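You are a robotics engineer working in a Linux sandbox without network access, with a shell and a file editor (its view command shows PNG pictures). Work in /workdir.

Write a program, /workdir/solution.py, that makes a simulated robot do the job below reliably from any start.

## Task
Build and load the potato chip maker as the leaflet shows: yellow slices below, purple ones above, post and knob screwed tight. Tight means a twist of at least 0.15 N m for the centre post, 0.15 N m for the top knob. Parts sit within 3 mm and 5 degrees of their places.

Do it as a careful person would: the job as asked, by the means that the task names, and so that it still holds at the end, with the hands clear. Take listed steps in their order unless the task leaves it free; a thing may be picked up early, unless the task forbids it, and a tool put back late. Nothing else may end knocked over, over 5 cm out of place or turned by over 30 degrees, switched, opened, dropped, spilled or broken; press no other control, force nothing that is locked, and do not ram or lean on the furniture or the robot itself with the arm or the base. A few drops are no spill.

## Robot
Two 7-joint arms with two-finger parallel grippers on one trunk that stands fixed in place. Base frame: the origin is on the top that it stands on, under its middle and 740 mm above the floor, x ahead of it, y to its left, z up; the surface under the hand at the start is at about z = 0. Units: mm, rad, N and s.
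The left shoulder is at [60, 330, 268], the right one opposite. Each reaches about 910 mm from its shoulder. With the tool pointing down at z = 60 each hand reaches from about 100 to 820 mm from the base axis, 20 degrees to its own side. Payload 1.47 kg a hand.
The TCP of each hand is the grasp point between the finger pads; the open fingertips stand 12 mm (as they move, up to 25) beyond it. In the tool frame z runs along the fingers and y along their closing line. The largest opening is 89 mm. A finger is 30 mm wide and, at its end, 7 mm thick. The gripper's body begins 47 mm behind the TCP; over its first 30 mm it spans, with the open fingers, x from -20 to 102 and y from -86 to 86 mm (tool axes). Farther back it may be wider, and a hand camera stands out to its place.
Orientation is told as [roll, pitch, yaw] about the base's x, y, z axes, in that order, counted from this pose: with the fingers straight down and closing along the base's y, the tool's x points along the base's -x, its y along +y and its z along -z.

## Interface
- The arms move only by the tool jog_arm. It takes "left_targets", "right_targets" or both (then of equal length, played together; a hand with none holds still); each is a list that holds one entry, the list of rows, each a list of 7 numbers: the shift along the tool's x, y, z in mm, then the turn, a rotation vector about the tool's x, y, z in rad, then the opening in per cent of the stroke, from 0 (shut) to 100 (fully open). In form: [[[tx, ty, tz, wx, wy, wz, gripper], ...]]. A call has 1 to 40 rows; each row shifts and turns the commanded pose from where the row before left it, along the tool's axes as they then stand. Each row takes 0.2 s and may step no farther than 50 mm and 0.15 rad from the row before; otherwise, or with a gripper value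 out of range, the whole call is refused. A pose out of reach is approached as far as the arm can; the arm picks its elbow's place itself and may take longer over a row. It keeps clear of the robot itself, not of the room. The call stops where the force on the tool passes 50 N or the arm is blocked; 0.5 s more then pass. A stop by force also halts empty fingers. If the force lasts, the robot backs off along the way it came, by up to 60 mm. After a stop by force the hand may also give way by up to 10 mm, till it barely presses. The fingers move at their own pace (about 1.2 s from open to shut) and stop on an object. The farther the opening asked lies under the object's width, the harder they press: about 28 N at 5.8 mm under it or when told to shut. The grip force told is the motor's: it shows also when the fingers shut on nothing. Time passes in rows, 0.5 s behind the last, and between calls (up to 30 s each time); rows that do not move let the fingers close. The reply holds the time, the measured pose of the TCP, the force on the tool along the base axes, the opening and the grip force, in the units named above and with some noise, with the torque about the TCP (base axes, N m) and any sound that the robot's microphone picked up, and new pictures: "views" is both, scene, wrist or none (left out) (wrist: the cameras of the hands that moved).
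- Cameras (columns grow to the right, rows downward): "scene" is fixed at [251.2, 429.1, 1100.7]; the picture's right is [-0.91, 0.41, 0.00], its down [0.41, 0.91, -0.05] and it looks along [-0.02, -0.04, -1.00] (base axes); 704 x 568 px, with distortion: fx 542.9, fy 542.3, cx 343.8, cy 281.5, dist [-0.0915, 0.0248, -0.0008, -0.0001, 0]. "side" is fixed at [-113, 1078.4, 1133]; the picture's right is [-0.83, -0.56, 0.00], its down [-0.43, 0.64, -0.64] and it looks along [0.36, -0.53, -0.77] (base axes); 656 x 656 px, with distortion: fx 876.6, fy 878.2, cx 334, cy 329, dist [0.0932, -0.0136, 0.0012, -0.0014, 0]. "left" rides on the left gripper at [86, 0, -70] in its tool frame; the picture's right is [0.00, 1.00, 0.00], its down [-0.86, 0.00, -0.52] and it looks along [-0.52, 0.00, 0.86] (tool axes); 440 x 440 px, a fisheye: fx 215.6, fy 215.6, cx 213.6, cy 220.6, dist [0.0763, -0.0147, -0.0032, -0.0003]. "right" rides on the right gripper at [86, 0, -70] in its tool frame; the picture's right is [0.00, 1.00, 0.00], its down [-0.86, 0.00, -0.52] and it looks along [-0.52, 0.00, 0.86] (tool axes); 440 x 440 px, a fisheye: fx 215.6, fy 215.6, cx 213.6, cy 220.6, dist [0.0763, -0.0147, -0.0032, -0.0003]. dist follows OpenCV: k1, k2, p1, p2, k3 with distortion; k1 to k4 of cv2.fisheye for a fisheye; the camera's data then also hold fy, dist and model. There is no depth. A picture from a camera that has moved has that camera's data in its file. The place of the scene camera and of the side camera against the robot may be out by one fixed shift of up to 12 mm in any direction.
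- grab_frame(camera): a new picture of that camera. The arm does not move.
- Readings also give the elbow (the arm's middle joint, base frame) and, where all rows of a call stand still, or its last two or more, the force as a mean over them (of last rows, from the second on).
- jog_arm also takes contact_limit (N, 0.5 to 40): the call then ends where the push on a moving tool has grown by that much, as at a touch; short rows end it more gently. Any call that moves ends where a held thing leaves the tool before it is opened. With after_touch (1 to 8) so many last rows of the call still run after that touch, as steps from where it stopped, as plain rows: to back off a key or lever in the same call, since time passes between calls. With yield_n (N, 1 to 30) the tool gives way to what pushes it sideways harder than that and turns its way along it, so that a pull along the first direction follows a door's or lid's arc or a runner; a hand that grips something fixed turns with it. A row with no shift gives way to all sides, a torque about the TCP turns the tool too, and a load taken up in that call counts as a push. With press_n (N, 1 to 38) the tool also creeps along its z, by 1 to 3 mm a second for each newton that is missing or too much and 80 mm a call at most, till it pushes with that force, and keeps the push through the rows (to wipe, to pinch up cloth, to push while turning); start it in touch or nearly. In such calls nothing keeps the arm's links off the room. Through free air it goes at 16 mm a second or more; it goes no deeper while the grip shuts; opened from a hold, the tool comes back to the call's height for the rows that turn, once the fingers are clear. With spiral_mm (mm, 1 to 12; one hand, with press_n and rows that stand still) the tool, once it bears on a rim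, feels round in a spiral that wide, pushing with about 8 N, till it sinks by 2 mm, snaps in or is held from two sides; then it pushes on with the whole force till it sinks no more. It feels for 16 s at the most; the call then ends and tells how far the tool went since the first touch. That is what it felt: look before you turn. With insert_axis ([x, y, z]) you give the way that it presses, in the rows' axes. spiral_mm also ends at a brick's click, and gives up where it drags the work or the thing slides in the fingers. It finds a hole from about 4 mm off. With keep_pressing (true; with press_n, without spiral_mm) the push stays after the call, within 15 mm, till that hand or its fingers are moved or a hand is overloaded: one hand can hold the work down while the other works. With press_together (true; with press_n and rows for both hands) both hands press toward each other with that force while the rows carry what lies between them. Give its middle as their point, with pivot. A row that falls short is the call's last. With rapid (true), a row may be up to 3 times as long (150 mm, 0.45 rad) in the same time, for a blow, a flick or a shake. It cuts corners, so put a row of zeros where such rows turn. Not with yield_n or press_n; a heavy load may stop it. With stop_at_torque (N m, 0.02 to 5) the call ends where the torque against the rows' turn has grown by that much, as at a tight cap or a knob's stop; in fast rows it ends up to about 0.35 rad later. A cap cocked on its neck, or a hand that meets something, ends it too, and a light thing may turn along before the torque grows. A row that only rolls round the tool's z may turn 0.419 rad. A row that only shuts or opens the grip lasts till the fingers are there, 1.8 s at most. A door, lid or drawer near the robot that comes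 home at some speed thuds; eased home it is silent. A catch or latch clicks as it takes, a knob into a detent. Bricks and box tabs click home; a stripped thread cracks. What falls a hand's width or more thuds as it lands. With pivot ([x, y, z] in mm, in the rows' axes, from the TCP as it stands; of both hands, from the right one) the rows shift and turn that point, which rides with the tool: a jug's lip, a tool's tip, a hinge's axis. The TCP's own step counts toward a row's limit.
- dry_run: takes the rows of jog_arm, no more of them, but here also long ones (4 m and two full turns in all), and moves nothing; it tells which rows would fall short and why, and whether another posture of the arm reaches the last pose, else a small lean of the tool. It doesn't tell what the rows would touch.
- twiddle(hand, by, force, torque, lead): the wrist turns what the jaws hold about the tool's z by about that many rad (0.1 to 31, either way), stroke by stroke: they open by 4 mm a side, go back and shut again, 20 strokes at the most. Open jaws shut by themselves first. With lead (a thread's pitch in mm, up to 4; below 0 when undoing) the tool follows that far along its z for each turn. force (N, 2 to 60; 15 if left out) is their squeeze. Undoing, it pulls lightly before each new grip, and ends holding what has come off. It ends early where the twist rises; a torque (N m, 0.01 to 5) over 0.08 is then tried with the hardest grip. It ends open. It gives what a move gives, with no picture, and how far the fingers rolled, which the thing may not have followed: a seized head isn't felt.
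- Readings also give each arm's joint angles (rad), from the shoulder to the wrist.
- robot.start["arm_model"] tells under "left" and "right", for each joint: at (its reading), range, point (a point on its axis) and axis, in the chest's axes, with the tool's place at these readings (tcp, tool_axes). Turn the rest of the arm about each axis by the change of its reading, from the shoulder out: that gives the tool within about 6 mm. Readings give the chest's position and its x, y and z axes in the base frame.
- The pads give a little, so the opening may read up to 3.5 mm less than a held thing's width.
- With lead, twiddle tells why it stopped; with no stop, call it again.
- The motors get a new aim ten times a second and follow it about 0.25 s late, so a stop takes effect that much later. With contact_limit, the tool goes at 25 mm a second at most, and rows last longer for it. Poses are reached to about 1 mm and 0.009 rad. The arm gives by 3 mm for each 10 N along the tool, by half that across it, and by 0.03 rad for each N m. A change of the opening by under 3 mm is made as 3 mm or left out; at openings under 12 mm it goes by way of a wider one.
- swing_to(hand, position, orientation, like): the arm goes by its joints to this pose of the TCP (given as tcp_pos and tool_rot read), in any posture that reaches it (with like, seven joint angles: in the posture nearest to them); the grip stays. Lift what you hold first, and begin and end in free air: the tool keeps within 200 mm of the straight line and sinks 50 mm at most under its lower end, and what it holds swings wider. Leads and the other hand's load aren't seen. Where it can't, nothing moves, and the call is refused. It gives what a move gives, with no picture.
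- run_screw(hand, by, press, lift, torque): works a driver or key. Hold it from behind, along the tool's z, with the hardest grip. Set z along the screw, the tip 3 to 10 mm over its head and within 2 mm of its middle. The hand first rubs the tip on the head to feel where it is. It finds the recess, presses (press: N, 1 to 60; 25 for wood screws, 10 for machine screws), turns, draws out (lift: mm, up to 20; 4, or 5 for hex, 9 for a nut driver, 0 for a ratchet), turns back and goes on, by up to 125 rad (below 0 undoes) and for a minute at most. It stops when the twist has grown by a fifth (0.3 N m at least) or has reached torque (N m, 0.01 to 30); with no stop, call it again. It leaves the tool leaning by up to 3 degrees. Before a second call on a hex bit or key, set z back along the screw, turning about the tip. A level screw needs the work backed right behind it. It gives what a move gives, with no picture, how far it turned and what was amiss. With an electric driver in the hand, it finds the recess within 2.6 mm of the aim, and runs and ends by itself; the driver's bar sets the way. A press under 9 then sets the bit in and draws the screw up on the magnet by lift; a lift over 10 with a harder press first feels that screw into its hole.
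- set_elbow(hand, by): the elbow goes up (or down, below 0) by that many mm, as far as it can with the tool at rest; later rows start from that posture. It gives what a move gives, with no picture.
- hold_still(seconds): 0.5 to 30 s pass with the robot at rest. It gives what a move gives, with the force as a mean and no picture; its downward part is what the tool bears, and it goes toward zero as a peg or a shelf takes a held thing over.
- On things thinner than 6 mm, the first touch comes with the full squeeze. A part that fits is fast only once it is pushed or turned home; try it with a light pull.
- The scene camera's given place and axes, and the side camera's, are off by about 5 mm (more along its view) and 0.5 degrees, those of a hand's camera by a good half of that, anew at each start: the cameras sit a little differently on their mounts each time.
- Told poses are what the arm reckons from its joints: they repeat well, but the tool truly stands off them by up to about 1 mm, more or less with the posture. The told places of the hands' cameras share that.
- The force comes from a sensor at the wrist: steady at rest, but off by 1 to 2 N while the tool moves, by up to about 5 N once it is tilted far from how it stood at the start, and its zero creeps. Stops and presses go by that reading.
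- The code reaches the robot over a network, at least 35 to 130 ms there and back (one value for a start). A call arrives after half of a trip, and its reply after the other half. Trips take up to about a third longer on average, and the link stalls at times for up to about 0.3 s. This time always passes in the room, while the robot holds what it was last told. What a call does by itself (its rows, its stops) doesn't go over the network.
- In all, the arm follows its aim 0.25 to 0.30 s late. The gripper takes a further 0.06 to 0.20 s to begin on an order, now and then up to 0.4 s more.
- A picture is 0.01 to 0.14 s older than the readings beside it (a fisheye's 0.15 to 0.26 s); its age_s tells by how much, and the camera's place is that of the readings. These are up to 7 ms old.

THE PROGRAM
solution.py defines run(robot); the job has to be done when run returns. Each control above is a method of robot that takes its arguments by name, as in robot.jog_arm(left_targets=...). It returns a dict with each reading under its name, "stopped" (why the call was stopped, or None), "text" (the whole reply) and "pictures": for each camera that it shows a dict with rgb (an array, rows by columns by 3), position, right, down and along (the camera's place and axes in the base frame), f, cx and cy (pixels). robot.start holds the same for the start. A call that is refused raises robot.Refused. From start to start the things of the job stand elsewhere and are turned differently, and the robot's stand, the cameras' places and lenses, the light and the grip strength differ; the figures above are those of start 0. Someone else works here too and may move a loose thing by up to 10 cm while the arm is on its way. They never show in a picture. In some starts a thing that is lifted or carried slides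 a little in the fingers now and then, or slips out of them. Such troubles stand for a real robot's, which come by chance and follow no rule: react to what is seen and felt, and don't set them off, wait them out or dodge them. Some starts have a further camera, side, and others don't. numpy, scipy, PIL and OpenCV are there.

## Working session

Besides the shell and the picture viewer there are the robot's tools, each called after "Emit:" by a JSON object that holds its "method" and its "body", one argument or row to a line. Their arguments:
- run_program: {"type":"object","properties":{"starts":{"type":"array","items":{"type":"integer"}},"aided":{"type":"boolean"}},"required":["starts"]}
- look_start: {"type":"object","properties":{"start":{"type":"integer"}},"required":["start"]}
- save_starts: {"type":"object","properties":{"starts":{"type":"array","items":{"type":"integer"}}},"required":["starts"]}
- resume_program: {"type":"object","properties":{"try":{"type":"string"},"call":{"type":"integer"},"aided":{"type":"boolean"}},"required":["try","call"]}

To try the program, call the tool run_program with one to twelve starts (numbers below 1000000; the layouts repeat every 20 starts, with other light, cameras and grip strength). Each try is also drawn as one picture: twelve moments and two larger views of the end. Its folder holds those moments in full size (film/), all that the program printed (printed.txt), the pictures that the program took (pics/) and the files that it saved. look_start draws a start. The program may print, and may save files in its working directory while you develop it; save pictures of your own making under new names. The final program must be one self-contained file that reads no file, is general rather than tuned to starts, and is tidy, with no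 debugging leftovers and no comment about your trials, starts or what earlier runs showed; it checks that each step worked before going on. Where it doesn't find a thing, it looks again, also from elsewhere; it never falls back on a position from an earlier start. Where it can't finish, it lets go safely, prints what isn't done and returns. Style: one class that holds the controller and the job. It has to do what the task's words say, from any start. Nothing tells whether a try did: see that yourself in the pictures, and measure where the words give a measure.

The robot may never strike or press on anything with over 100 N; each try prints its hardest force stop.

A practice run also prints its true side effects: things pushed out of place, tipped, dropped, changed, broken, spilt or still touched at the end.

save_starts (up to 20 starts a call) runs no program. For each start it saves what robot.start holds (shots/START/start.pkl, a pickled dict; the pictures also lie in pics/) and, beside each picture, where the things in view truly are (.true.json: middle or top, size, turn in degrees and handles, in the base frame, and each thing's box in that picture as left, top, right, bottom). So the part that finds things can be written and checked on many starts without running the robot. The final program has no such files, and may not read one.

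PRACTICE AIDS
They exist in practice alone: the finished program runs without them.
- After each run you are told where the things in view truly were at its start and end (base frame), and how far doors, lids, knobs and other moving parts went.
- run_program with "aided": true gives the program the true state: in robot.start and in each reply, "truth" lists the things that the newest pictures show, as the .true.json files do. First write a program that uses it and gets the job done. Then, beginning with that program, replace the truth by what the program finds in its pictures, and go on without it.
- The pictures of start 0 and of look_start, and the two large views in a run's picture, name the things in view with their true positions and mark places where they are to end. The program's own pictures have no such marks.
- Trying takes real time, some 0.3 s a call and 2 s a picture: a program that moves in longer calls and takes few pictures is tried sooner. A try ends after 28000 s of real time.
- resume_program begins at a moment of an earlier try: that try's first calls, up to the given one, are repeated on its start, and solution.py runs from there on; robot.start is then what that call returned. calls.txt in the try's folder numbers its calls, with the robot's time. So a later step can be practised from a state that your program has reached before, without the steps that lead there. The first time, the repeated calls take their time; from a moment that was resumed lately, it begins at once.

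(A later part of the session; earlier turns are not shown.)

```bash
cd /workdir/dev; cat p1_head.py; sed -n 1,420p p3_job.py
```

```text
"""Builds and loads the potato chip maker in the order of its leaflet.

Ring onto the dish's stud, six yellow slices, centre post, second ring, knob, six
purple slices. Things are located by fitting their outlines to the hand cameras'
pictures, and each camera is calibrated on the fingers that it sees. A pose is a
pair (position, rotation matrix) in the base frame. Units: mm, rad, N and N m.
"""
import itertools
from collections import Counter, namedtuple
from contextlib import suppress
from functools import partial
from types import SimpleNamespace

import cv2
import numpy as np
from scipy.spatial.transform import Rotation

# The parts. Heights count from a part's foot; a slice's pose is that of its middle.
DISH_R, DISH_RIM, DISH_FLOOR = 95.0, 19.7, 10.0
STUD_R, STUD_H = 4.0, 31.0
RING_R, PLATE_H, HUB_R, HUB_H, BORE_R = 76.0, 3.0, 15.0, 18.0, 4.5
SLOT_AT, SLOT_H, DRAIN_AT, DRAIN_R = 50.0, 16.0, 55.0, 3.8
POST_R, POST_H, KNOB_R, KNOB_H = 13.3, 58.0, 13.8, 27.0
SLICE_R, SLICE_T = 22.0, 3.0
RACK_HALF, RACK_H, RACK_SLICE_Z = (78.7, 133.0), 18.5, 28.0
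COLOURS = ("yellow", "purple")
SIXTH = np.pi / 3

# The robot.
HANDS = ("left", "right")
OTHER = {"left": "right", "right": "left"}
SHOULDER = {"left": np.array([60.0, 330.0, 268.0]), "right": np.array([60.0, -330.0, 268.0])}
STROKE, FINGER_HALF = 88.8, 15.0
PADS = np.array([0.0, 0.0, 15.0])
CAMERA = np.array([100.0, 0.0, -70.0])
PALM = [(x, y, -60) for x in (-20, 40, 102) for y in (-86, 0, 86)]
UP = np.array([0.0, 0.0, 1.0])
DOWN = np.diag([-1.0, 1.0, -1.0])


def name_of(kind):
    return kind + " slice" * (kind in COLOURS)


# ---------------------------------------------------------------- geometry

def wrap(angle, period=2 * np.pi):
    return (angle + period / 2) % period - period / 2


def heading(angle):
    return np.stack([np.cos(angle), np.sin(angle), np.zeros_like(angle)], -1)


def bearing(vector):
    return float(np.arctan2(vector[1], vector[0]))


def flat(vector):
    """The level length of a vector."""
    return float(np.hypot(vector[0], vector[1]))


def unit(vector):
    return vector / np.linalg.norm(vector, axis=-1, keepdims=True)


def at_height(point, z):
    return np.array([point[0], point[1], z], float)


def turned(rotvec):
    return Rotation.from_rotvec(rotvec).as_matrix()


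def turn_between(first, second):
    """The rotation vector, in the first one's axes, that leads to the second."""
    return Rotation.from_matrix(first.T @ second).as_rotvec()


def slant(axis):
    """The angle between a direction and the vertical."""
    return float(np.arctan2(flat(axis), axis[2]))


def compose(first, second):
    return first[0] + first[1] @ second[0], first[1] @ second[1]


def invert(pose):
    return -pose[1].T @ pose[0], pose[1].T


def apply(pose, points):
    return pose[0] + np.asarray(points, float) @ pose[1].T


def raised(pose, by):
    return pose[0] + by * UP, pose[1]


def backed(pose, by):
    """A tool pose drawn back along its fingers."""
    return pose[0] - by * pose[1][:, 2], pose[1]


def upright(point, yaw=0.0):
    return np.asarray(point, float), turned(yaw * UP)


def spun(pose, by):
    """A pose turned about its own z."""
    return pose[0], pose[1] @ turned(by * UP)


def tool_axes(yaw, lean=0.0):
    """Fingers down with the camera looking along yaw; lean raises the camera's side."""
    return Rotation.from_euler("ZY", [yaw, lean]).as_matrix() @ DOWN


def closing_along(across, lean=0.0):
    """Fingers as nearly down as goes when they close along a direction, then leant."""
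    ahead = unit(np.cross(UP, across))
    return np.array([ahead, across, np.cross(ahead, across)]).T @ turned([0, lean, 0])


def tip_length(width):
    """How far the fingertips stand beyond the TCP at this opening."""
    return float(np.sqrt(54.7 ** 2 - (35 - (STROKE - width) / 2) ** 2) - 29.4)


def joint_angles(model, chest, poses):
    """An arm's elbow-up joint angles for tool poses; NaN for those out of its reach."""
    at, axes, points = (np.array(model[key], float) for key in ("at", "axis", "point"))
    targets, rotations = (np.array(column) for column in zip(*poses))
    out = targets - chest - points[0]
    azimuth = np.arctan2(out[:, 1], out[:, 0])
    roll = wrap(np.arctan2(rotations[:, 1, 0], rotations[:, 0, 0]) - azimuth)
    angles = np.tile([0, 0, 0, 2.2, 0, 0.9, 0], (len(poses), 1))
    angles[:, 0], angles[:, 6] = azimuth * axes[0, 2], -roll * axes[0, 2]
    for _ in range(40):
        frame, origin, lines = np.tile(np.eye(3), (len(poses), 1, 1)), np.tile(chest, (len(poses), 1)), []
        for joint in range(7):
            axis, point = frame @ axes[joint], frame @ points[joint] + origin
            frame = turned(axis * (angles[:, [joint]] - at[joint])) @ frame
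            origin = point - frame @ points[joint]
            lines.append((axis * (joint != 2), point))
        tcp = frame @ np.array(model["tcp"]) + origin
        turns = Rotation.from_matrix(rotations @ np.array(model["tool_axes"]) @ frame.swapaxes(1, 2)).as_rotvec()
        miss = np.hstack([(targets - tcp) / 200, turns])
        slopes = np.stack([np.hstack([np.cross(axis, tcp - point) / 200, axis]) for axis, point in lines], 1)
        steps = np.linalg.solve(slopes @ slopes.swapaxes(1, 2) + 0.003 * np.eye(7), slopes @ miss[..., None])[..., 0]
        angles += steps / np.maximum(1, np.abs(steps).max(1, keepdims=True) / 0.25)
    return np.where(np.abs(miss).max(1, keepdims=True) < 0.005, angles, np.nan)


# ---------------------------------------------------------------- the job

RING_Z = (DISH_FLOOR, DISH_FLOOR + HUB_H + POST_H)
SEAT_Z = {"post": RING_Z[0] + HUB_H, "knob": RING_Z[1] + HUB_H}
PITCH = {"post": 3.0, "knob": 1.25}
THREAD = {"post": 9.0, "knob": 7.5}
TIGHT = 0.22
KNOB_DRAG = 0.05  # how far the knob takes the upper ring along as it is tightened

TRAVEL_Z = 200.0
MEETING = np.array([380.0, 180.0, 310.0])
HOME = {"left": (np.array([270.0, 330.0, 250.0]), tool_axes(-np.pi / 2)),
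        "right": (np.array([440.0, -330.0, 270.0]), tool_axes(np.pi / 2))}
TUCKED = {hand: (np.array([270.0, SHOULDER[hand][1], 280.0]), HOME[hand][1]) for hand in HANDS}
LOOKOUTS = np.arange(-480.0, 481, 160)  # along the worktop, from the dish
ALL_ROUND = np.arange(12) * SIXTH / 2
NUDGES = [np.zeros(3), *(1.3 * heading(np.array([0, 3, 1, 4, 2, 5]) * SIXTH)), *(2.5 * heading(ALL_ROUND[1::2]))]

# How things are held from above. The fingertips go beyond the height "at" of the thing,
# where there is room for that; leans (degrees) are tried where an upright tool cannot reach.
Grip = namedtuple("Grip", "width opening at beyond room hover turns leans")
LEANS = (0, -7, 7, -14, 14, -20, 20)
SLICE_GRIP = Grip(SLICE_T, 18.0, 0.0, -4.0, 7.0, 45.0, (0, np.pi), (0, -10, 10, -20, 20, 30, 40))
GRIPS = {"ring": Grip(2 * HUB_R, 34.5, 13.0, 5.0, 7.5, 50.0, ALL_ROUND[1::2], LEANS),
         "post": Grip(2 * POST_R, 46.0, 45.0, 12.0, 12.0, 80.0, ALL_ROUND, LEANS),
         "knob": Grip(2 * KNOB_R, 44.0, 15.0, 11.0, 11.0, 50.0, ALL_ROUND, LEANS),
         "yellow": SLICE_GRIP, "purple": SLICE_GRIP}


def grasps(kind, pose, leans=None):
    """The tool poses in which the fingers hold a thing by its top."""
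    grip, found = GRIPS[kind], []
    for lean in np.radians(leans or grip.leans):
        beyond = min(grip.beyond, (grip.room - FINGER_HALF * abs(np.sin(lean))) / np.cos(lean))
        for turn in grip.turns:
            axes = tool_axes(turn, lean)
            found.append(compose(pose, (grip.at * UP + (beyond - tip_length(grip.width)) * axes[:, 2], axes)))
    return found


def fallen_grasps(kind, pose):
    """Ways to pick up a fallen thing: its pose with z to its free side, the tool's pose, the width gripped."""
    def posed(across, free):
        return pose[0], np.array([across, np.cross(free, across), free]).T

    found, leans = [], (0, -0.25, 0.25)
    if kind not in COLOURS:
        spot, width = apply(pose, {"post": 12.0, "knob": -5.0}[kind] * UP), GRIPS[kind].width
        across = unit(np.cross(UP, pose[1][:, 2]))
        thing = posed(np.cross(across, pose[1][:, 2]), pose[1][:, 2])
        return [(thing, backed((spot, closing_along(across, lean)), tip_length(width) - 4), width) for lean in leans]
    normal = pose[1][:, 1]
    if abs(normal[2]) < 0.6:
        level = unit(np.cross(normal, UP))
        thing = posed(level, np.cross(level, normal))
        found += [(thing, tool, SLICE_T) for tool in grasps(kind, thing)]
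    elif abs(normal[2]) > 0.975:  # it lies flat, where only level fingertips catch its rim
        normal, leans = UP, (0,)
    for yaw in bearing(normal) + np.arange(24) * SIXTH / 4:
        across = unit(np.cross(normal, np.cross(heading(yaw), normal)) + 1e-6 * UP)
        for axes in (closing_along(across, lean) for lean in leans if abs(across[2]) < 0.2):
            free = np.cross(across, normal)
            thing = posed(across, free * np.copysign(1, free @ axes @ [-0.2, 0, 1]))
            tools = [compose((pose[0], axes), upright([x, 0, -tip_length(2 * SLICE_R)])) for x in (0, -5, 5, -9, 9)]
            found += [(thing, tool, 2 * SLICE_R) for tool in tools]
    return found


def in_the_way(tool, opening, points):
    """How many of some points the gripper would meet on its way to a pose."""
    x, y, z = apply(invert(tool), points).T
    behind, aside = tip_length(opening) - z, np.abs(y) - opening / 2
    thickness = np.interp(behind, [12, 14, 34, 60], [8, 16, 20, 62])
    fingers = (np.abs(x) < FINGER_HALF + 1) & (behind > 0) & (aside > -3) & (aside < thickness)
    return np.count_nonzero(fingers | (z < -45) & (np.abs(x - 41) < 66) & (np.abs(y) < 90))


class ChipMaker:
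    """The controller of both arms, and the job. A step that does not work raises RuntimeError."""

    def __init__(self, robot):
        self.robot = robot
        self.state = robot.start
        self.opening = {hand: STROKE for hand in HANDS}
        self.mount = {}                 # each hand camera's pose on its tool
        self.barred = {hand: [] for hand in HANDS}  # the postures that a swing did not get to
        self.parked = set()
        self.held = None
        self.known = {}                 # the poses of the things that were seen
        self.lost = {}                  # where things went missing
        self.stock = {}                 # the colours in the rack's slots
        self.rings = []                 # how the rings on the dish are turned
        self.filled = [set(), set()]    # the filled slots of the lower and the upper ring
        self.gaps = {}                  # how far the post and the knob have still to go on their threads
        self.failures = Counter()       # those of the present step, by the number of slices in place

    @property
    def tries(self):
        """How often the present step has failed at the point where it now is."""
        return self.failures[sum(map(len, self.filled))]

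    def log(self, *words):
        pass

    # ------------------------------------------------------------ moving

    def tool(self, hand):
        turn = Rotation.from_euler("xyz", self.state[hand + "_tool_rot"]).as_matrix()
        return np.array(self.state[hand + "_tcp_pos"], float), turn @ DOWN

    def width(self, hand):
        return float(self.state[hand + "_width"])

    def jog(self, hand, steps, views="none", **options):
        """Plays rows of six numbers; tells why they were stopped, if they were."""
        rows = [[*map(float, step), min(100.0, 100 * float(self.opening[hand]) / STROKE)] for step in steps]
        for first in range(0, len(rows), 40):
            self.state = self.robot.jog_arm(**{hand + "_targets": [rows[first:first + 40]]}, views=views, **options)
            if self.state["stopped"]:
                break
        self.check_hold()
        return self.state["stopped"]

    def steps(self, hand, pose, stride):
        """The rows that lead straight to a pose."""
        position, axes = self.tool(hand)
        shift, turn = pose[0] - position, turn_between(axes, pose[1])
        count = int(max(np.linalg.norm(shift) / stride, np.linalg.norm(turn) / 0.145)) + 1
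        return [[*shift @ axes @ turned(turn * k / count) / count, *turn / count] for k in range(count)]

    def move(self, hand, pose, stride=45.0):
        """Moves straight through free air."""
        if stopped := self.jog(hand, self.steps(hand, pose, stride)):
            raise RuntimeError(stopped)
        if np.linalg.norm(self.tool(hand)[0] - pose[0]) > 12:
            self.log("short", self.tool(hand)[0], pose[0], self.state[hand + "_joint angles"])
            raise RuntimeError(f"the {hand} arm fell short")

    def settle(self, hand, pose):
        """Goes to a pose, and again while the pads stand off it, above all sideways."""
        for _ in range(4):
            here = self.tool(hand)
            miss = (apply(here, PADS) - apply(pose, PADS)) @ pose[1] / [0.5, 0.4, 1.0]
            if np.linalg.norm(miss) < 1 and np.linalg.norm(turn_between(here[1], pose[1])) < 0.012:
                return
            self.move(hand, pose, 20.0)

    def feel(self, hand, pose, force, stride=4.0):
        """Goes gently to a pose; tells how far above it the tool came to rest."""
        self.jog(hand, self.steps(hand, pose, stride), contact_limit=force)
        return float(self.tool(hand)[0][2] - pose[0][2])

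    def lower(self, hand, pose, force, stride):
        """Like feel, but goes on straight down as long as a touch proves to be a mere graze."""
        left = self.feel(hand, pose, force, stride)
        sunk = np.inf
        while left > 2 and sunk > 1:
            sunk = left - self.feel(hand, (at_height(self.tool(hand)[0], pose[0][2]), pose[1]), force, 1.0)
            self.log("lower", left, sunk, (self.tool(hand)[0] - pose[0]) @ pose[1])
            left -= sunk
        return left

    def rise(self, hand, by):
        self.move(hand, raised(self.tool(hand), by), 15.0)

    def set_fingers(self, hand, opening):
        self.opening[hand] = opening
        self.jog(hand, np.zeros((2, 6)))

    def postures(self, hand, poses):
        return joint_angles(self.robot.start["arm_model"][hand], np.array(self.state["chest position"], float), poses)

    def swing(self, hand, pose):
        """Goes by the joints, so that the arm arrives with its elbow up."""
        posture = self.postures(hand, [pose])[0]
        if np.isnan(posture).any():
            raise RuntimeError(f"the {hand} arm cannot reach")
        try:
            self.state = self.robot.swing_to(hand=hand, position=pose[0].tolist(), like=posture.tolist(),
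                                             orientation=Rotation.from_matrix(pose[1] @ DOWN).as_euler("xyz").tolist())
            trouble = self.state["stopped"]
        except self.robot.Refused as refusal:
            trouble = str(refusal)
        self.check_hold()
        if trouble:
            self.barred[hand].append(posture)
            raise RuntimeError(trouble)

    def travel(self, hand, goal):
        """Lifts, swings across above everything on the worktop, and lowers."""
        start = self.tool(hand)
        if flat(goal[0] - start[0]) > 15 or np.linalg.norm(turn_between(start[1], goal[1])) > 0.2:
            if start[0][2] < TRAVEL_Z - 5:
                self.move(hand, (at_height(start[0], TRAVEL_Z), start[1]))
            self.swing(hand, (at_height(goal[0], max(goal[0][2], TRAVEL_Z)), goal[1]))
        if np.linalg.norm(goal[0] - self.tool(hand)[0]) > 3:
            self.move(hand, goal)

    def park(self, hand):
        """Draws an arm back from under the shelf, and lifts it out of the other one's way."""
        if hand not in self.parked:
            self.travel(hand, HOME[hand])
            self.swing(hand, TUCKED[hand])
            self.parked.add(hand)
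            self.swing(hand, raised(TUCKED[hand], 250))

    def unpark(self, hand):
        if hand in self.parked:
            self.swing(hand, TUCKED[hand])
            self.swing(hand, HOME[hand])
            self.parked.discard(hand)

    def go(self, hand, goal):
        """Takes a hand to a pose, with the other arm out of the way."""
        self.park(OTHER[hand])
        self.unpark(hand)
        self.travel(hand, goal)

    def elbow_room(self, hand, postures):
        """How far the elbow stays from the wall, which is beside the right shoulder if the work is far to the left."""
        if hand == "left":
            return np.full(len(postures), np.inf)
        wall = 150 + (max(240 - self.known["dish"][0][1], 0) if "dish" in self.known else 0)
        turn, behind = postures[:, 0], -298 * np.sin(postures[:, 1] + 0.18)
        return wall - 45 - 85 * np.cos(turn) - behind * np.sin(turn)

    def strain(self, hand, poses):
        """How awkward each tool pose is for an arm; infinite where it is out of reach or has no room."""
        def clearance(points, arm):
            return np.array([min(map(flat, apply(pose, points) - SHOULDER[arm])) for pose in poses])

        above = [(at_height(position, max(position[2], TRAVEL_Z)), axes) for position, axes in poses]
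        low, high = np.split(self.postures(hand, [*poses, *above]), 2)
        lean = np.array([slant(-axes[:, 2]) for _, axes in poses])
        own, other, room = clearance(PALM, hand), clearance([PADS, CAMERA], OTHER[hand]), self.elbow_room(hand, high)
        excess = [5 * (low[:, 3] - 3.0), 2 * (1.3 - high[:, 3]), (85 - own) / 5, (280 - other) / 50, (30 - room) / 10]
        excess += [12 * (np.abs(high - posture).max(1) < 0.3) for posture in self.barred[hand]]
        limits = [other > 150, room > 10, low[:, 3] < 3.11, high[:, 3] > 0.8, low[:, 5] > 0.2, np.abs(low[:, 6]) < 2.85]
        return np.where(np.all(limits, 0), 6 * lean + 0.2 * low[:, 6] ** 2 + np.maximum(excess, 0).sum(0), np.inf)

    def easiest(self, poses, hands=HANDS, extra=lambda hand: 0):
        """The hand, and the number of the tool pose, with the least strain and extra cost."""
        costs = np.array([self.strain(hand, poses) + extra(hand) for hand in hands])
        if not np.isfinite(costs.min()):
            raise RuntimeError("the place is out of reach")
        which, index = np.unravel_index(np.argmin(costs), costs.shape)
        return hands[which], index

    # ------------------------------------------------------------ seeing

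    def picture(self, hand):
        self.jog(hand, np.zeros((1, 6)), views="wrist")
        return self.state["pictures"][hand]

    def calibrate(self, hand):
        """Finds from the open fingers where the camera sits on the hand."""
        if self.tries:
            self.travel(hand, (HOME[hand][0], tool_axes(np.pi / 2 - self.tries * np.pi / 5)))
        picture = self.picture(hand)
        told = told_pose(picture)
        fingers = fit_fingers(make_view(picture, told), self.tool(hand))
        self.log("calibrate", hand, fingers.match)
        if fingers.match < 0.85 - 0.1 * self.tries:
            raise RuntimeError(f"the {hand} camera does not show its fingers well")
        self.mount[hand] = compose(invert(fingers.pose), told)

    def look(self, hand):
        picture, tool = self.picture(hand), self.tool(hand)
        view = make_view(picture, compose(tool, self.mount[hand]))
        hide_hand(view, tool, self.width(hand))
        return view

    def overlook(self, point, ahead, hands=HANDS):
        """A view from a point, or from so far ahead of it; at 75 the camera is straight above it."""
        poses = [(point + ahead * heading(yaw), tool_axes(yaw)) for yaw in ALL_ROUND + 0.2 * self.tries]
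        hand, index = self.easiest(poses, hands, lambda one: 0.7 * (one in self.parked))
        self.opening[hand] = STROKE
        self.go(hand, poses[index])
        return self.look(hand)

    def outline(self, kind):
        if kind == "rack":
            return partial(rack_outline, stock=self.stock)
        if kind == "dish":
            return partial(dish_outline, covers=RING_Z[1:len(self.rings)])
        return ring_outline if kind == "ring" else solid_outline(kind)

    def detect(self, view, kind, near, half):
        """The things of a kind that stand on their own in a square round a point."""
        if kind == "dish":
            return find_dish(view, self.outline(kind), near, half)
        if kind == "rack":
            return find_rack(view, near, half)
        near = at_height(near, 3.0)
        fits = find_rings([view], near, half) if kind == "ring" else find_standing(view, kind, near, half)
        return [one for one in fits if "dish" in self.known and flat(one.pose[0] - self.known["dish"][0]) > DISH_R]

    def search(self, kind):
        """Looks over the worktop, from one place after another, until the thing is seen."""
        middle = 140 if kind == "dish" else self.place("dish")[0][1]
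        first = middle + {"dish": 0, "rack": 300}.get(kind, -450)
        for y in sorted(middle + LOOKOUTS + 15 * self.tries, key=lambda y: abs(y - first)):
            lookouts = [(np.array([340.0, y, 240.0]), tool_axes(yaw)) for yaw in (np.pi, np.pi / 2, -np.pi / 2)]
            try:
                hand, index = self.easiest(lookouts, (self.held.hand,) if self.held else HANDS,
                                           lambda one: np.array([0, 3, 3]) + (one in self.parked))
            except RuntimeError:
                continue
            if not self.held:
                self.opening[hand] = STROKE
            self.go(hand, lookouts[index])
            view = self.look(hand)
            for other in ("dish", "rack", "ring", "post", "knob"):
                if other not in self.known and (fits := self.detect(view, other, np.array([330.0, y, 0]), 340)):
                    self.log("search", other, [(one.pose[0].round(1), round(one.seen, 2), round(one.match, 2)) for one in fits])
                    self.known[other] = fits[0].pose
            if kind in self.known:
                return
        self.lost[kind] = np.array([330.0, first, 0])
        raise RuntimeError(f"the {kind} is nowhere to be seen")

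    def place(self, kind):
            self.search(kind)
        return self.known[kind]

    def confirm(self, views, kind):
        """Refines a thing's pose; tells whether it still stands where it was thought to."""
        before = self.known.pop(kind)
        if kind in ("dish", "rack"):
            before = at_height(before[0], 0), before[1]
        spread = {"dish": [0.3, 0, 0, 0], "rack": [0.7, 0, 0, 0.03], "ring": [2, 0.004, 0.004, 0.04]}
        seen = fit(views, self.outline(kind), before, [4, 4, *spread.get(kind, [2, 0, 0, 0])], (8, 5, 3, 2))
        self.log("confirm", kind, seen.pose[0].round(1), np.degrees(bearing(seen.pose[1][:, 0])).round(1), round(seen.seen, 2), round(seen.match, 2))
        if seen.seen < 0.2 or seen.match < (0.5 if kind == "rack" else 0.6):
            fits = self.detect(views[-1], kind, before[0], 130)
            self.log("again", kind, [(one.pose[0].round(1), round(one.seen, 2), round(one.match, 2)) for one in fits])
            if not fits:
                raise RuntimeError(f"the {kind} is not where it was")
            seen = min(fits, key=lambda one: flat(one.pose[0] - before[0]))
            if kind == "rack" and seen.pose[1][:, 0] @ before[1][:, 0] < 0:
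                seen.pose = spun(seen.pose, np.pi)
        self.known[kind] = seen.pose
        return flat(seen.pose[0] - before[0]) < 8 and np.linalg.norm(turn_between(before[1], seen.pose[1])) < 0.1

    def on_axis(self, height, yaw=0.0):
        """An upright pose on the dish's axis."""
        return upright(at_height(self.place("dish")[0], height), yaw)

    def slot(self, tier, k):
        return compose(self.on_axis(RING_Z[tier], self.rings[tier]), RING_SLOTS[k])

    def see_ring(self, view):
        """Refines where the dish is, and how the uppermost ring on it is turned."""
        tier = len(self.rings) - 1
        seen = fit_ring(view, self.on_axis(RING_Z[tier], self.rings[tier]), [3, 3, 0.3, 0.002, 0.002, 0.05],
                        hub=tier >= len(self.gaps), filled=self.filled[tier], colour=COLOURS[tier])
        self.log("see ring", tier, seen.pose[0].round(1), np.degrees(bearing(seen.pose[1][:, 0])).round(1), round(seen.seen, 2), round(seen.match, 2))
        if seen.match < 0.4:
            del self.known["dish"]
            raise RuntimeError("the ring is not where it was put")
        self.known["dish"] = upright(at_height(seen.pose[0], 0))
        self.rings[tier] = bearing(seen.pose[1][:, 0])

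    def survey_ring(self, tier):
        """Sees which slots of a ring are filled; gives those whose slices lean."""
        view = self.overlook(self.on_axis(RING_Z[tier] + 135)[0], 75)
        self.see_ring(view)
        leans = {k: slice_lean(view, self.slot(tier, k), COLOURS[tier]) for k in range(6)}
        self.log("leans", [lean and round(lean, 3) for lean in leans.values()])
        self.filled[tier] = {k for k, lean in leans.items() if lean is not None}
        return [k for k in self.filled[tier] if abs(leans[k]) > 0.05]

    def survey_rack(self):
        """Sees which slice stands in which slot of the rack."""
        self.stock = {}
        for _ in range(2):
            view = self.overlook(at_height(self.place("rack")[0], TRAVEL_Z), -20, ("left",))
            if self.confirm([view], "rack"):
                break
        self.stock = slices_in(view, self.known["rack"])
        self.log("stock", "".join(self.stock.get(k, "-")[0] for k in range(12)))

    # ------------------------------------------------------------ holding

    def holds(self, hand, width):
        """Whether the fingers rest on something that wide; the force of a light pinch tells too little."""
        pressing = self.opening[hand] > 0 or self.state[hand + "_gripper_force"] > 3
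        return pressing and max(width - 5.5, 0.8) < self.width(hand) < width + 2

    def check_hold(self, seen=True):
        held = self.held
        if held and not (seen and self.holds(held.hand, held.width)):
            self.held, self.lost[held.kind] = None, self.tool(held.hand)[0]
            raise RuntimeError(f"the {name_of(held.kind)} slipped out of the fingers")

    def take_hold(self, hand, kind, pose, width):
        """Checks that the closed fingers have a thing, and notes how it sits in them."""
        self.log("width", self.width(hand), self.state[hand + "_gripper_force"], self.state[hand + "_contact_force"])
        if not self.holds(hand, width):
            raise RuntimeError(f"the fingers missed the {name_of(kind)}")
        self.lost.pop(kind, None)
        position, axes = compose(invert(self.tool(hand)), pose)
        self.held = SimpleNamespace(hand=hand, kind=kind, width=width, pose=(position * [1, 0, 1], axes),
                                    origin=self.held.origin if self.held else pose)

    def grab(self, hand, kind, pose, grasp):
        """From above a thing: goes down round it, grips it and lifts it."""
        self.settle(hand, raised(grasp, 30))
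        if self.feel(hand, grasp, 5) > 2.5:
            raise RuntimeError(f"the fingers met something on their way round the {name_of(kind)}")
        self.log("grab", kind, hand, "miss", (self.tool(hand)[0] - grasp[0]).round(1), self.state[hand + "_joint angles"])
        self.set_fingers(hand, 0.0)
        self.take_hold(hand, kind, pose, GRIPS[kind].width)
        self.rise(hand, 35)

    def let_go(self):
        held, self.held = self.held, None
```

```bash
cd /workdir/dev; sed -n 420,873p p3_job.py
```

```text
        held, self.held = self.held, None
        self.set_fingers(held.hand, max(GRIPS[held.kind].opening, held.width + 4))
        self.rise(held.hand, GRIPS[held.kind].hover + 5)

    def carrying(self, pose):
        """The tool pose that brings the held thing to a pose."""
        return compose(pose, invert(self.held.pose))

    def inspect_hold(self, view):
        """Sees whether the held part has shifted in the fingers, then masks it in the view."""
        held, tool = self.held, self.tool(self.held.hand)
        before = compose(tool, held.pose)
        if held.kind == "ring":
            seen, bodies = fit_ring(view, before, [2, 2, 3, 0.03, 0.03, 0.05]), [cylinder(RING_R + 2, 0, SLOT_H)]
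        else:
            pads = compose(tool, upright(PADS))
            inner = compose(invert(pads), before)
            outline, bodies = placed(solid_outline(held.kind), inner), SOLIDS[held.kind][1]
            seen = best(fit([view], outline, raised(pads, -drop), [2, 0.2, 2, 0.01, 0.05, 0], (8, 5, 3, 2))
                        for drop in (0, 6, 12))
            seen.pose = compose(seen.pose, inner)
        gripped = GRIPS[held.kind].at * UP
        shift, turn = apply(seen.pose, gripped) - apply(before, gripped), turn_between(before[1], seen.pose[1])
        self.log("in hand", held.kind, (shift @ tool[1]).round(1), np.degrees(before[1] @ turn @ tool[1]).round(1), round(seen.seen, 2), round(seen.match, 2))
        self.check_hold(seen.match > 0.3 or self.opening[held.hand] == 0)
        if seen.match > 0.55:
            shifted = np.linalg.norm(shift) > 2.5 or flat(turn) > 0.06
            held.pose = compose(invert(tool), seen.pose) if shifted else spun(held.pose, turn[2])
        for body in bodies:
            paint(view, view.free, apply(compose(tool, held.pose), body), 0)

    def take(self, kind, goal):
        """Picks up a standing part in a way that can bring it to a goal."""
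        grip, pose = GRIPS[kind], self.place(kind)

        def arrival(hand):
            costs = self.strain(hand, grasps(kind, goal)).reshape(len(grip.leans), -1)
            return np.repeat(costs.min(1), len(grip.turns))

        hand, index = self.easiest(grasps(kind, pose), extra=arrival)
        self.opening[hand] = grip.opening
        views = []
        if kind != "ring":
            asides = [raised(grasps(kind, spun(pose, turn))[index], 110) for turn in (-1.5, 1.5, -0.7, 0.7, 0)]
            self.go(hand, asides[self.easiest(asides, (hand,), lambda _: [0, 0, 3, 3, 9])[1]])
            views.append(self.look(hand))
        self.go(hand, raised(grasps(kind, pose)[index], grip.hover))
        if not self.confirm(views + [self.look(hand)], kind):
            raise RuntimeError(f"the {kind} was moved")
        pose = self.known.pop(kind)
        self.grab(hand, kind, pose, grasps(kind, pose)[index])

    def take_slice(self, colour):
        """Takes the next slice from the rack, or strikes it off the stock if it is not in its slot."""
        hand, rack = "left", self.place("rack")
        k = max((k for k in self.stock if self.stock[k] == colour), key=lambda k: compose(rack, RACK_SLOTS[k])[0][0])
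        pose = compose(rack, RACK_SLOTS[k])
        _, index = self.easiest(grasps(colour, pose), (hand,))
        aside = compose(pose, upright([0, 50 * np.sign(pose[1][0, 1]), 35]))
        self.opening[hand] = SLICE_GRIP.opening
        self.go(hand, grasps(colour, aside)[index])
        view = self.look(hand)
        if not self.confirm([view], "rack"):
            raise RuntimeError("the rack was moved")
        pose = compose(self.known["rack"], RACK_SLOTS[k])
        seen = fit([view], slotted_outline(colour), pose, [2, 1, 0.3, 0.01, 0, 0.02], (6, 4, 3, 2))
        self.log("slice", colour, compose(invert(pose), seen.pose)[0].round(1), round(seen.seen, 2), round(seen.match, 2))
        del self.stock[k]
        if seen.match > 0.3:
            pose = at_height(seen.pose[0], RACK_SLICE_Z), pose[1]
            self.grab(hand, colour, pose, grasps(colour, pose)[index])

    def put_back(self):
        """Lowers the held thing where it was picked up, and lets go once it rests."""
        if self.held:
            hand, origin = self.held.hand, self.held.origin
            poses = [self.carrying(origin)] + [(origin[0], tool_axes(yaw)) for yaw in ALL_ROUND]
            pose = poses[self.easiest(poses, (hand,), lambda _: [0] + [6] * len(ALL_ROUND))[1]]
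            self.go(hand, raised(pose, 80))
            self.lower(hand, raised(pose, -3), 4, 3.0)
            self.let_go()

    # ------------------------------------------------------------ fetching what has fallen

    def standing(self):
        """The bodies of the slices in their slots, and of the post and knob on their threads."""
        things = [(colour, compose(self.place("rack"), RACK_SLOTS[k])) for k, colour in self.stock.items()]
        things += [(COLOURS[tier], self.slot(tier, k)) for tier in (0, 1) for k in self.filled[tier]]
        things += [(kind, self.on_axis(SEAT_Z[kind])) for kind in self.gaps]
        return [apply(pose, body) for kind, pose in things for body in SOLIDS[kind][1]]

    def clutter(self):
        """Points on all that is known to stand on the worktop."""
        points = self.standing() + [apply(self.on_axis(0), circle(DISH_RIM * UP, DISH_R - 1, 200)[0])]
        if "rack" in self.known:
            points.append(apply(self.known["rack"], sheet(*RACK_HALF, RACK_H)))
        for tier in range(len(self.rings)):
            points += [apply(self.slot(tier, k), sheet(26, 5, SLOT_H - PLATE_H - SLICE_R)) for k in range(6)]
            points += [apply(self.on_axis(RING_Z[tier]), circle(UP, radius, 150)[0]) for radius in range(76, 15, -6)]
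        return np.vstack(points)

    def rests(self, body):
        """Whether there is something for a body to rest on, as there is not for one printed on the leaflet."""
        lowest = body[np.argmin(body[:, 2])]
        on_rack = "rack" in self.known and all(np.abs(apply(invert(self.known["rack"]), lowest))[:2] - 20 < RACK_HALF)
        return lowest[2] < 9 or on_rack or flat(lowest - self.on_axis(0)[0]) < DISH_R + 20

    def find_stray(self, kind, first_sight=True):
        """Looks from all sides, first where it went missing, for a thing in any pose."""
        dish = self.on_axis(0)[0]
        first, places = self.lost.get(kind, dish), [np.array([300.0, y, 0]) for y in dish[1] + LOOKOUTS]
        nearest = np.clip(first, places[0] - [40, 0, 0], places[-1] + [100, 0, 0])
        for near in [nearest, *sorted(places, key=lambda at: flat(at - first))]:
            poses = [(at_height(near, TRAVEL_Z), tool_axes(yaw + 0.2 * self.tries)) for yaw in ALL_ROUND]
            hand, index = self.easiest(poses, extra=lambda one: flat(near - SHOULDER[one]) / 300 + (one in self.parked))
            self.opening[hand] = STROKE
            views = []
            for pose in (poses[(index + turn) % 12] for turn in (-3, 0, 3)):
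                if np.isfinite(self.strain(hand, [pose])[0]):
                    self.go(hand, pose)
                    views.append(self.look(hand))
            for view, body in itertools.product(views, self.standing()):
                paint(view, view.free, swollen(body, 2.0), 0)
            if kind == "ring":
                seats = [self.on_axis(z)[0] for z in RING_Z[:len(self.rings)]]
                fits = [one for z in (3, 18, 40, RING_Z[1]) for one in find_rings(views, near + z * UP, 190, 0.15)
                        if all(np.linalg.norm(one.pose[0] - seat) > 15 for seat in seats)]
                fits = sorted(best_first(fits, 0.4, 0.6), key=lambda one: flat(one.pose[0] - first))
            else:
                fits = find_fallen(views, kind, near, 190)
            fits = [one for one in fits if kind == "ring" or self.rests(apply(one.pose, SOLIDS[kind][1][0]))]
            self.log("stray", kind, near, [(one.pose[0].round(1), round(np.degrees(slant(one.pose[1][:, 1 if kind in COLOURS else 2]))), round(one.seen, 2), round(one.match, 2)) for one in fits])
            if fits:
                self.lost[kind] = fits[0].pose[0]
                if first_sight and flat(fits[0].pose[0] - near) > 100:
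                    return self.find_stray(kind, first_sight=False)
                return fits[0].pose, views
        raise RuntimeError(f"the {name_of(kind)} is nowhere to be seen")

    def pick_up(self, kind, pose, views):
        """Picks up a fallen thing: a slice by its faces or else its rim, a post or knob by its foot."""
        clutter, options = self.clutter(), fallen_grasps(kind, pose)

        def cost(thing, tool, width):
            above, beside = (in_the_way(raised(tool, by), max(width + 6, 22), clutter) for by in (30, 2))
            return np.inf if above else 2 * np.sqrt(beside) + width / 10 + 2 * (thing[1][:, 2] @ tool[1][:, 0] > 0.3)

        costs = np.array([cost(*option) for option in options])
        hand, index = self.easiest([tool for _, tool, _ in options], extra=lambda one: costs + (one in self.parked))
        thing, tool, width = options[index]
        self.opening[hand] = max(width + 6, 22)
        self.go(hand, raised(tool, 45))
        seen = fit([*views, self.look(hand)], solid_outline(kind), thing, [3, 3, 3, 0, 0, 0])
        self.log("pick", hand, width, costs[index], seen.pose[0] - thing[0], seen.match, "yaw", bearing(-tool[1][:, 0]), "slant", slant(-tool[1][:, 2]))
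        thing, tool = seen.pose, (tool[0] + seen.pose[0] - thing[0], tool[1])
        if width == SLICE_T:
            self.grab(hand, kind, thing, tool)
            return
        self.settle(hand, raised(tool, 35))
        if self.feel(hand, raised(tool, 8), 3) < 2:
            self.settle(hand, raised(tool, 8))
        left = self.feel(hand, raised(tool, -5), 3, 1.0)
        self.log("pick down", left, (self.tool(hand)[0] - tool[0]) @ tool[1], self.state[hand + "_contact_force"])
        if left > max(7, 6 + self.tries):
            raise RuntimeError(f"the fingers met something on their way round the {name_of(kind)}")
        if kind in COLOURS:
            self.pinch_rim(hand)
        else:
            self.set_fingers(hand, 0.0)
        self.take_hold(hand, kind, thing, width)
        self.rise(hand, 45)
        self.inspect_hold(self.look(hand))

    def pinch_rim(self, hand):
        """Closes lightly on a slice's rim, since a firm squeeze there breaks it."""
        self.rise(hand, tip_length(2 * SLICE_R - 2) - tip_length(self.width(hand)))
        for squeeze in (1.8, 2.3, 2.3, 2.7):
            forces = []
            for _ in range(3):
                self.set_fingers(hand, 2 * SLICE_R - squeeze)
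                forces.append(self.state[hand + "_gripper_force"])
            self.log("pinch", squeeze, self.width(hand), forces, self.state[hand + "_contact_force"], self.tool(hand)[0], self.tool(hand)[1][2])
            if np.mean(forces) > 1.4:
                return
            self.set_fingers(hand, 2 * SLICE_R + 3)
        raise RuntimeError("the fingers missed the slice's rim")

    def hand_over(self):
        """Passes a thing that is held sideways to the other hand, which takes it by its top."""
        giver, kind, top = self.held.hand, self.held.kind, self.held.pose[1][:, 2]
        if top[2] < -0.6:
            return
        taker, lean = OTHER[giver], np.arctan2(top[0], -top[2]) / 2
        axes = tool_axes(bearing(SHOULDER[taker] - SHOULDER[giver]) + np.pi * (lean > 0), lean)
        self.go(giver, (MEETING - axes @ self.held.pose[0], axes))
        self.inspect_hold(self.look(giver))
        thing = compose(self.tool(giver), self.held.pose)
        options = [backed(grasp, 10 * (kind == "knob")) for grasp in grasps(kind, thing, (0,))]
        grasp = options[self.easiest(options, (taker,), lambda _: [4 * axes[2, 0] for _, axes in options])[1]]
        self.unpark(taker)
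        self.set_fingers(taker, GRIPS[kind].opening)
        self.swing(taker, backed(grasp, GRIPS[kind].hover + 25))
        self.settle(taker, backed(grasp, 30))
        self.feel(taker, grasp, 3)
        self.log("meet", lean, (self.tool(taker)[0] - grasp[0]) @ grasp[1], self.state[giver + "_joint angles"], self.state[taker + "_joint angles"], self.picture(taker) and "")
        if np.linalg.norm(self.tool(taker)[0] - grasp[0]) > 4:
            raise RuntimeError(f"the fingers met something on their way round the {name_of(kind)}")
        self.set_fingers(taker, 0.0)
        self.take_hold(taker, kind, thing, GRIPS[kind].width)
        self.set_fingers(giver, self.width(giver) + 16)
        self.move(giver, backed(self.tool(giver), 80), 20.0)

    def fetch(self, kind, goal):
        """Gets hold of a part by its top, wherever it stands or lies."""
        if not self.held and kind in self.lost:
            pose, views = self.find_stray(kind)
            if slant(pose[1][:, 2]) < 0.6:
                self.known[kind] = pose if kind == "ring" else upright(pose[0])
                del self.lost[kind]
            elif slant(pose[1][:, 2]) < 2.2:
                self.pick_up(kind, pose, views)
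            else:
                raise RuntimeError(f"the {kind} lies upside down")
        if not self.held:
            self.take(kind, goal)
        self.hand_over()

    # ------------------------------------------------------------ assembling

    def slip_on(self, height, yaws, depth, gap):
        """Lowers the held part over the stud that stands out by depth, to within a gap of a height."""
        hand = self.held.hand
        for nudge in NUDGES:
            tools = [self.carrying(self.on_axis(height + depth + 23, yaw)) for yaw in yaws]
            index = self.easiest(tools, (hand,))[1]
            self.go(hand, tools[index])
            view = self.look(hand)
            self.inspect_hold(view)
            if self.held.kind == "knob":
                self.see_ring(view)
            elif not self.confirm([view], "dish"):
                raise RuntimeError("the dish was moved")
            seat = self.carrying(compose(self.on_axis(height, yaws[index]), upright(nudge)))
            self.settle(hand, raised(seat, depth + 3))
            left = self.lower(hand, raised(seat, -1), 4, depth / 12) - 1
            self.log("slip on", left, (self.tool(hand)[0] - seat[0]) @ seat[1], self.state[hand + "_contact_force"])
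            if left < gap + 2.5:
                self.let_go()
                return yaws[index]
            self.rise(hand, max(depth - left, 0) + 10)
        raise RuntimeError(f"the {self.held.kind} does not go onto its stud")

    def put_ring(self, tier):
        """Puts a ring on its stud; the upper one with its slots above those of the lower one."""
        if len(self.rings) == tier:
            yaw = self.rings[0] + KNOB_DRAG if tier else bearing(self.on_axis(0)[0] - SHOULDER["left"]) + SIXTH / 2
            self.fetch("ring", self.on_axis(RING_Z[tier], yaw))
            self.rings.append(self.slip_on(RING_Z[tier], yaw + np.arange(6) * SIXTH, STUD_H, 0.0))
        self.survey_ring(tier)
        if tier and abs(wrap(self.rings[1] - self.rings[0] - KNOB_DRAG, SIXTH)) > 0.035 and self.tries < 4:
            self.known["ring"] = self.on_axis(RING_Z[1], self.rings.pop())
            raise RuntimeError("the upper ring has turned on its stud")

    def reach_slot(self, hand, tier, k):
        """Goes above a ring's slot and looks; gives the view and the grasp of a slice in that slot."""
        tools = grasps(COLOURS[tier], self.slot(tier, k), SLICE_GRIP.leans[:5])
        index = self.easiest(tools, (hand,))[1]
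        self.go(hand, raised(tools[index], 50))
        view = self.look(hand)
        self.see_ring(view)
        return view, grasps(COLOURS[tier], self.slot(tier, k))[index]

    def put_slice(self, tier):
        """Stands the held slice in an empty slot, on the side of its arm if that goes."""
        hand = self.held.hand
        empty = sorted(set(range(6)) - self.filled[tier], key=lambda k: flat(self.slot(tier, k)[0] - SHOULDER[hand]))
        k = empty[self.tries // 2 % len(empty)]
        view, grasp = self.reach_slot(hand, tier, k)
        tool = self.tool(hand)
        middle = held_middle(view, tool, apply(tool, self.held.pose[0]), COLOURS[tier])
        seat = self.slot(tier, k)[0] - grasp[1] @ apply(invert(tool), middle), grasp[1]
        self.settle(hand, raised(seat, 17))
        left = self.lower(hand, seat, 3, 2.0)
        self.log("slice down", k, left, "slid", apply(invert(tool), middle) - self.held.pose[0], ((self.tool(hand)[0] - seat[0]) @ seat[1]).round(1), self.state[hand + "_contact_force"])
        if left > min(6 + self.tries, 10):
            raise RuntimeError("the slice did not go into its slot")
        self.let_go()
        self.filled[tier].add(k)

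    def straighten(self, tier, k):
        """Pinches a slice that leans in its slot upright."""
        hand = "left"
        self.log("righting", tier, k)
        self.opening[hand] = SLICE_GRIP.opening
        grasp = raised(self.reach_slot(hand, tier, k)[1], 4)
        self.settle(hand, raised(grasp, 22))
        if self.feel(hand, grasp, 3) < 3:
            self.settle(hand, grasp)
            self.set_fingers(hand, 0.0)
            self.set_fingers(hand, SLICE_GRIP.opening)
        self.rise(hand, 50)

    def load(self, tier):
        """Sees to it that an upright slice of its colour stands in each slot of a ring."""
        colour, leaning = COLOURS[tier], []
        if not self.held:
            leaning = self.survey_ring(tier)
        if not self.held and len(self.filled[tier]) < 6:
            self.survey_rack()
        while empty := 6 - len(self.filled[tier]):
            stocked = list(self.stock.values()).count(colour)
            if self.held:
                self.hand_over()
                self.put_slice(tier)
                if empty == 1:
                    leaning = self.survey_full(tier)
            elif stocked >= empty or stocked and self.tries > 2:
                self.take_slice(colour)
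            else:
                self.pick_up(colour, *self.find_stray(colour))
        for _ in range(3):
            for k in leaning:
                self.straighten(tier, k)
            leaning = leaning and self.survey_full(tier)

    def survey_full(self, tier):
        leaning = self.survey_ring(tier)
        if len(self.filled[tier]) < 6:
            raise RuntimeError(f"a {COLOURS[tier]} slice is not in its slot")
        return leaning

    def see_on_thread(self, hand, kind):
        """From above: where the foot of the post or knob is on the dish's axis."""
        view = self.look(hand)
        if not self.confirm([view], "dish"):
            raise RuntimeError("the dish was moved")
        seen = best(fit([view], solid_outline(kind), self.on_axis(SEAT_Z[kind] + gap), [0.3, 0.3, 3, 0.005, 0.005, 0])
                    for gap in (0, THREAD[kind]))
        self.log("stands", seen.pose[0], seen.seen, seen.match)
        if seen.match < 0.5:
            if self.tries > 1 and self.gaps[kind] == THREAD[kind]:
                del self.gaps[kind]
                self.lost[kind] = seen.pose[0]
            raise RuntimeError(f"the {kind} is not on its thread")
        return seen.pose[0]

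    def straddle(self, hand, kind, yaw):
        """Puts the open fingers round the post or knob; gives its foot, seen close up from two sides."""
        def grasp(foot, turn):
            return raised(grasps(kind, upright(foot, turn))[0], 3)

        self.opening[hand] = GRIPS[kind].opening
        self.go(hand, grasp(self.on_axis(SEAT_Z[kind] + GRIPS[kind].hover + 6)[0], yaw - np.pi / 2))
        foot = at_height(self.see_on_thread(hand, kind), SEAT_Z[kind] + self.gaps[kind])
        if self.feel(hand, grasp(foot, yaw - np.pi / 2), 5) > 2.5:
            raise RuntimeError(f"the fingers met something on their way round the {kind}")
        for turn in (yaw - np.pi / 2, yaw):
            self.move(hand, grasp(foot, turn))
            seen = fit([self.look(hand)], solid_outline(kind), upright(foot, turn), [2, 2, 2, 0, 0, 0])
            across = heading(turn + np.pi / 2)
            foot = foot + across * (across @ (seen.pose[0] - foot))
        return foot

    def screw_on(self, kind):
        """Sets the post or knob on its thread, and turns it until two grips running find it tight."""
        if kind not in self.gaps:
            self.fetch(kind, self.on_axis(SEAT_Z[kind]))
            self.slip_on(SEAT_Z[kind], ALL_ROUND, STUD_H - HUB_H, THREAD[kind])
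            self.gaps[kind] = THREAD[kind]
        hand, _ = self.easiest(grasps(kind, self.on_axis(SEAT_Z[kind]), (0,)))
        yaw = bearing(self.on_axis(0)[0] - SHOULDER[hand]) - np.pi / 2
        middle, stops = self.straddle(hand, kind, yaw), 0
        for _ in range(24):
            self.settle(hand, grasps(kind, upright(at_height(middle, SEAT_Z[kind] + self.gaps[kind]), yaw))[0])
            self.set_fingers(hand, 0.0)
            if not self.holds(hand, GRIPS[kind].width):
                raise RuntimeError(f"the fingers missed the {kind}")
            # Near the seat: slowly, and pressing harder, so that the dish does not turn along.
            near, before = stops or self.gaps[kind] < PITCH[kind] * 0.75, self.tool(hand)
            rolls = [0] * 4 + [0.025 if stops else 0.055] * 36 if near else [np.pi / 20] * 20
            stopped = self.jog(hand, np.outer(rolls, np.eye(6)[5]), press_n=9 if near else 3, stop_at_torque=TIGHT)
            rolled = wrap(turn_between(before[1], self.tool(hand)[1])[2] - 2) + 2
            middle = (apply(before, PADS) + apply(self.tool(hand), PADS)) / 2
            self.gaps[kind] = max(self.gaps[kind] - PITCH[kind] * rolled / (2 * np.pi), 0.0)
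            self.log("stroke", rolled, middle, self.state[hand + "_contact_force"], self.state[hand + "_moment"])
            self.set_fingers(hand, GRIPS[kind].width + 10)
            stops = stops + 1 if stopped and "torque" in stopped else 0
            if stops == 2:
                break
            self.jog(hand, [[0, 0, -8, 0, 0, 0]] + [[0, 0, 0, 0, 0, -rolled / 8]] * 8)
        self.rise(hand, GRIPS[kind].hover)
        self.gaps[kind] = max(self.see_on_thread(hand, kind)[2] - SEAT_Z[kind], 0.0)
        if stops < 2 or self.gaps[kind] > 2.6:
            raise RuntimeError(f"the {kind} is not tight on its seat")

    # ------------------------------------------------------------ the whole job

    def back_off(self):
        """After a setback: frees the fingers that carry nothing, and draws the hands back."""
        for hand in HANDS:
            tool, carries = self.tool(hand), self.held and self.held.hand == hand
            if not carries and self.opening[hand] < self.width(hand) - 1:
                self.set_fingers(hand, self.width(hand) + 8)
            if tool[0][2] < TRAVEL_Z - 5:
                self.rise(hand, 50)
            elif not carries and slant(-tool[1][:, 2]) > 0.5:
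                self.move(hand, backed(tool, 80), 20.0)
            elif len(self.barred[hand]) > 1 and hand not in self.parked:
                self.travel(hand, HOME[hand])

    def attempt(self, step, *arguments):
        """Tries a step until it works or keeps failing without progress; tells whether it worked."""
        self.failures.clear()
        while True:
            self.log("STEP", step.__name__, *arguments)
            try:
                step(*arguments)
                return True
            except (RuntimeError, self.robot.Refused) as trouble:
                self.log("SETBACK", trouble)
                print(f"Setback: {trouble}.")
                with suppress(RuntimeError, self.robot.Refused):
                    self.back_off()
                self.failures[sum(map(len, self.filled))] += 1
                if self.tries > 6:
                    return False

    def plan(self):
        return [("calibrating the left camera", self.calibrate, "left"),
                ("calibrating the right camera", self.calibrate, "right"),
                ("putting the lower ring on", self.put_ring, 0),
                ("loading the yellow slices", self.load, 0),
                ("screwing the centre post tight", self.screw_on, "post"),
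                ("checking the yellow slices", self.load, 0),
                ("putting the upper ring on", self.put_ring, 1),
                ("screwing the top knob tight", self.screw_on, "knob"),
                ("loading the purple slices", self.load, 1)]

    def run(self):
        """Does the steps in their order; ends with empty hands clear of the work, whatever happens."""
        steps = self.plan()
        try:
            while steps and self.attempt(*steps[0][1:]):
                steps.pop(0)
        finally:
            self.attempt(self.put_back)
            for hand in HANDS:
                self.attempt(self.park, hand)
            if steps:
                print(f"Not done: {', '.join(name for name, _, _ in steps)}.")


def run(robot):
    ChipMaker(robot).run()
```

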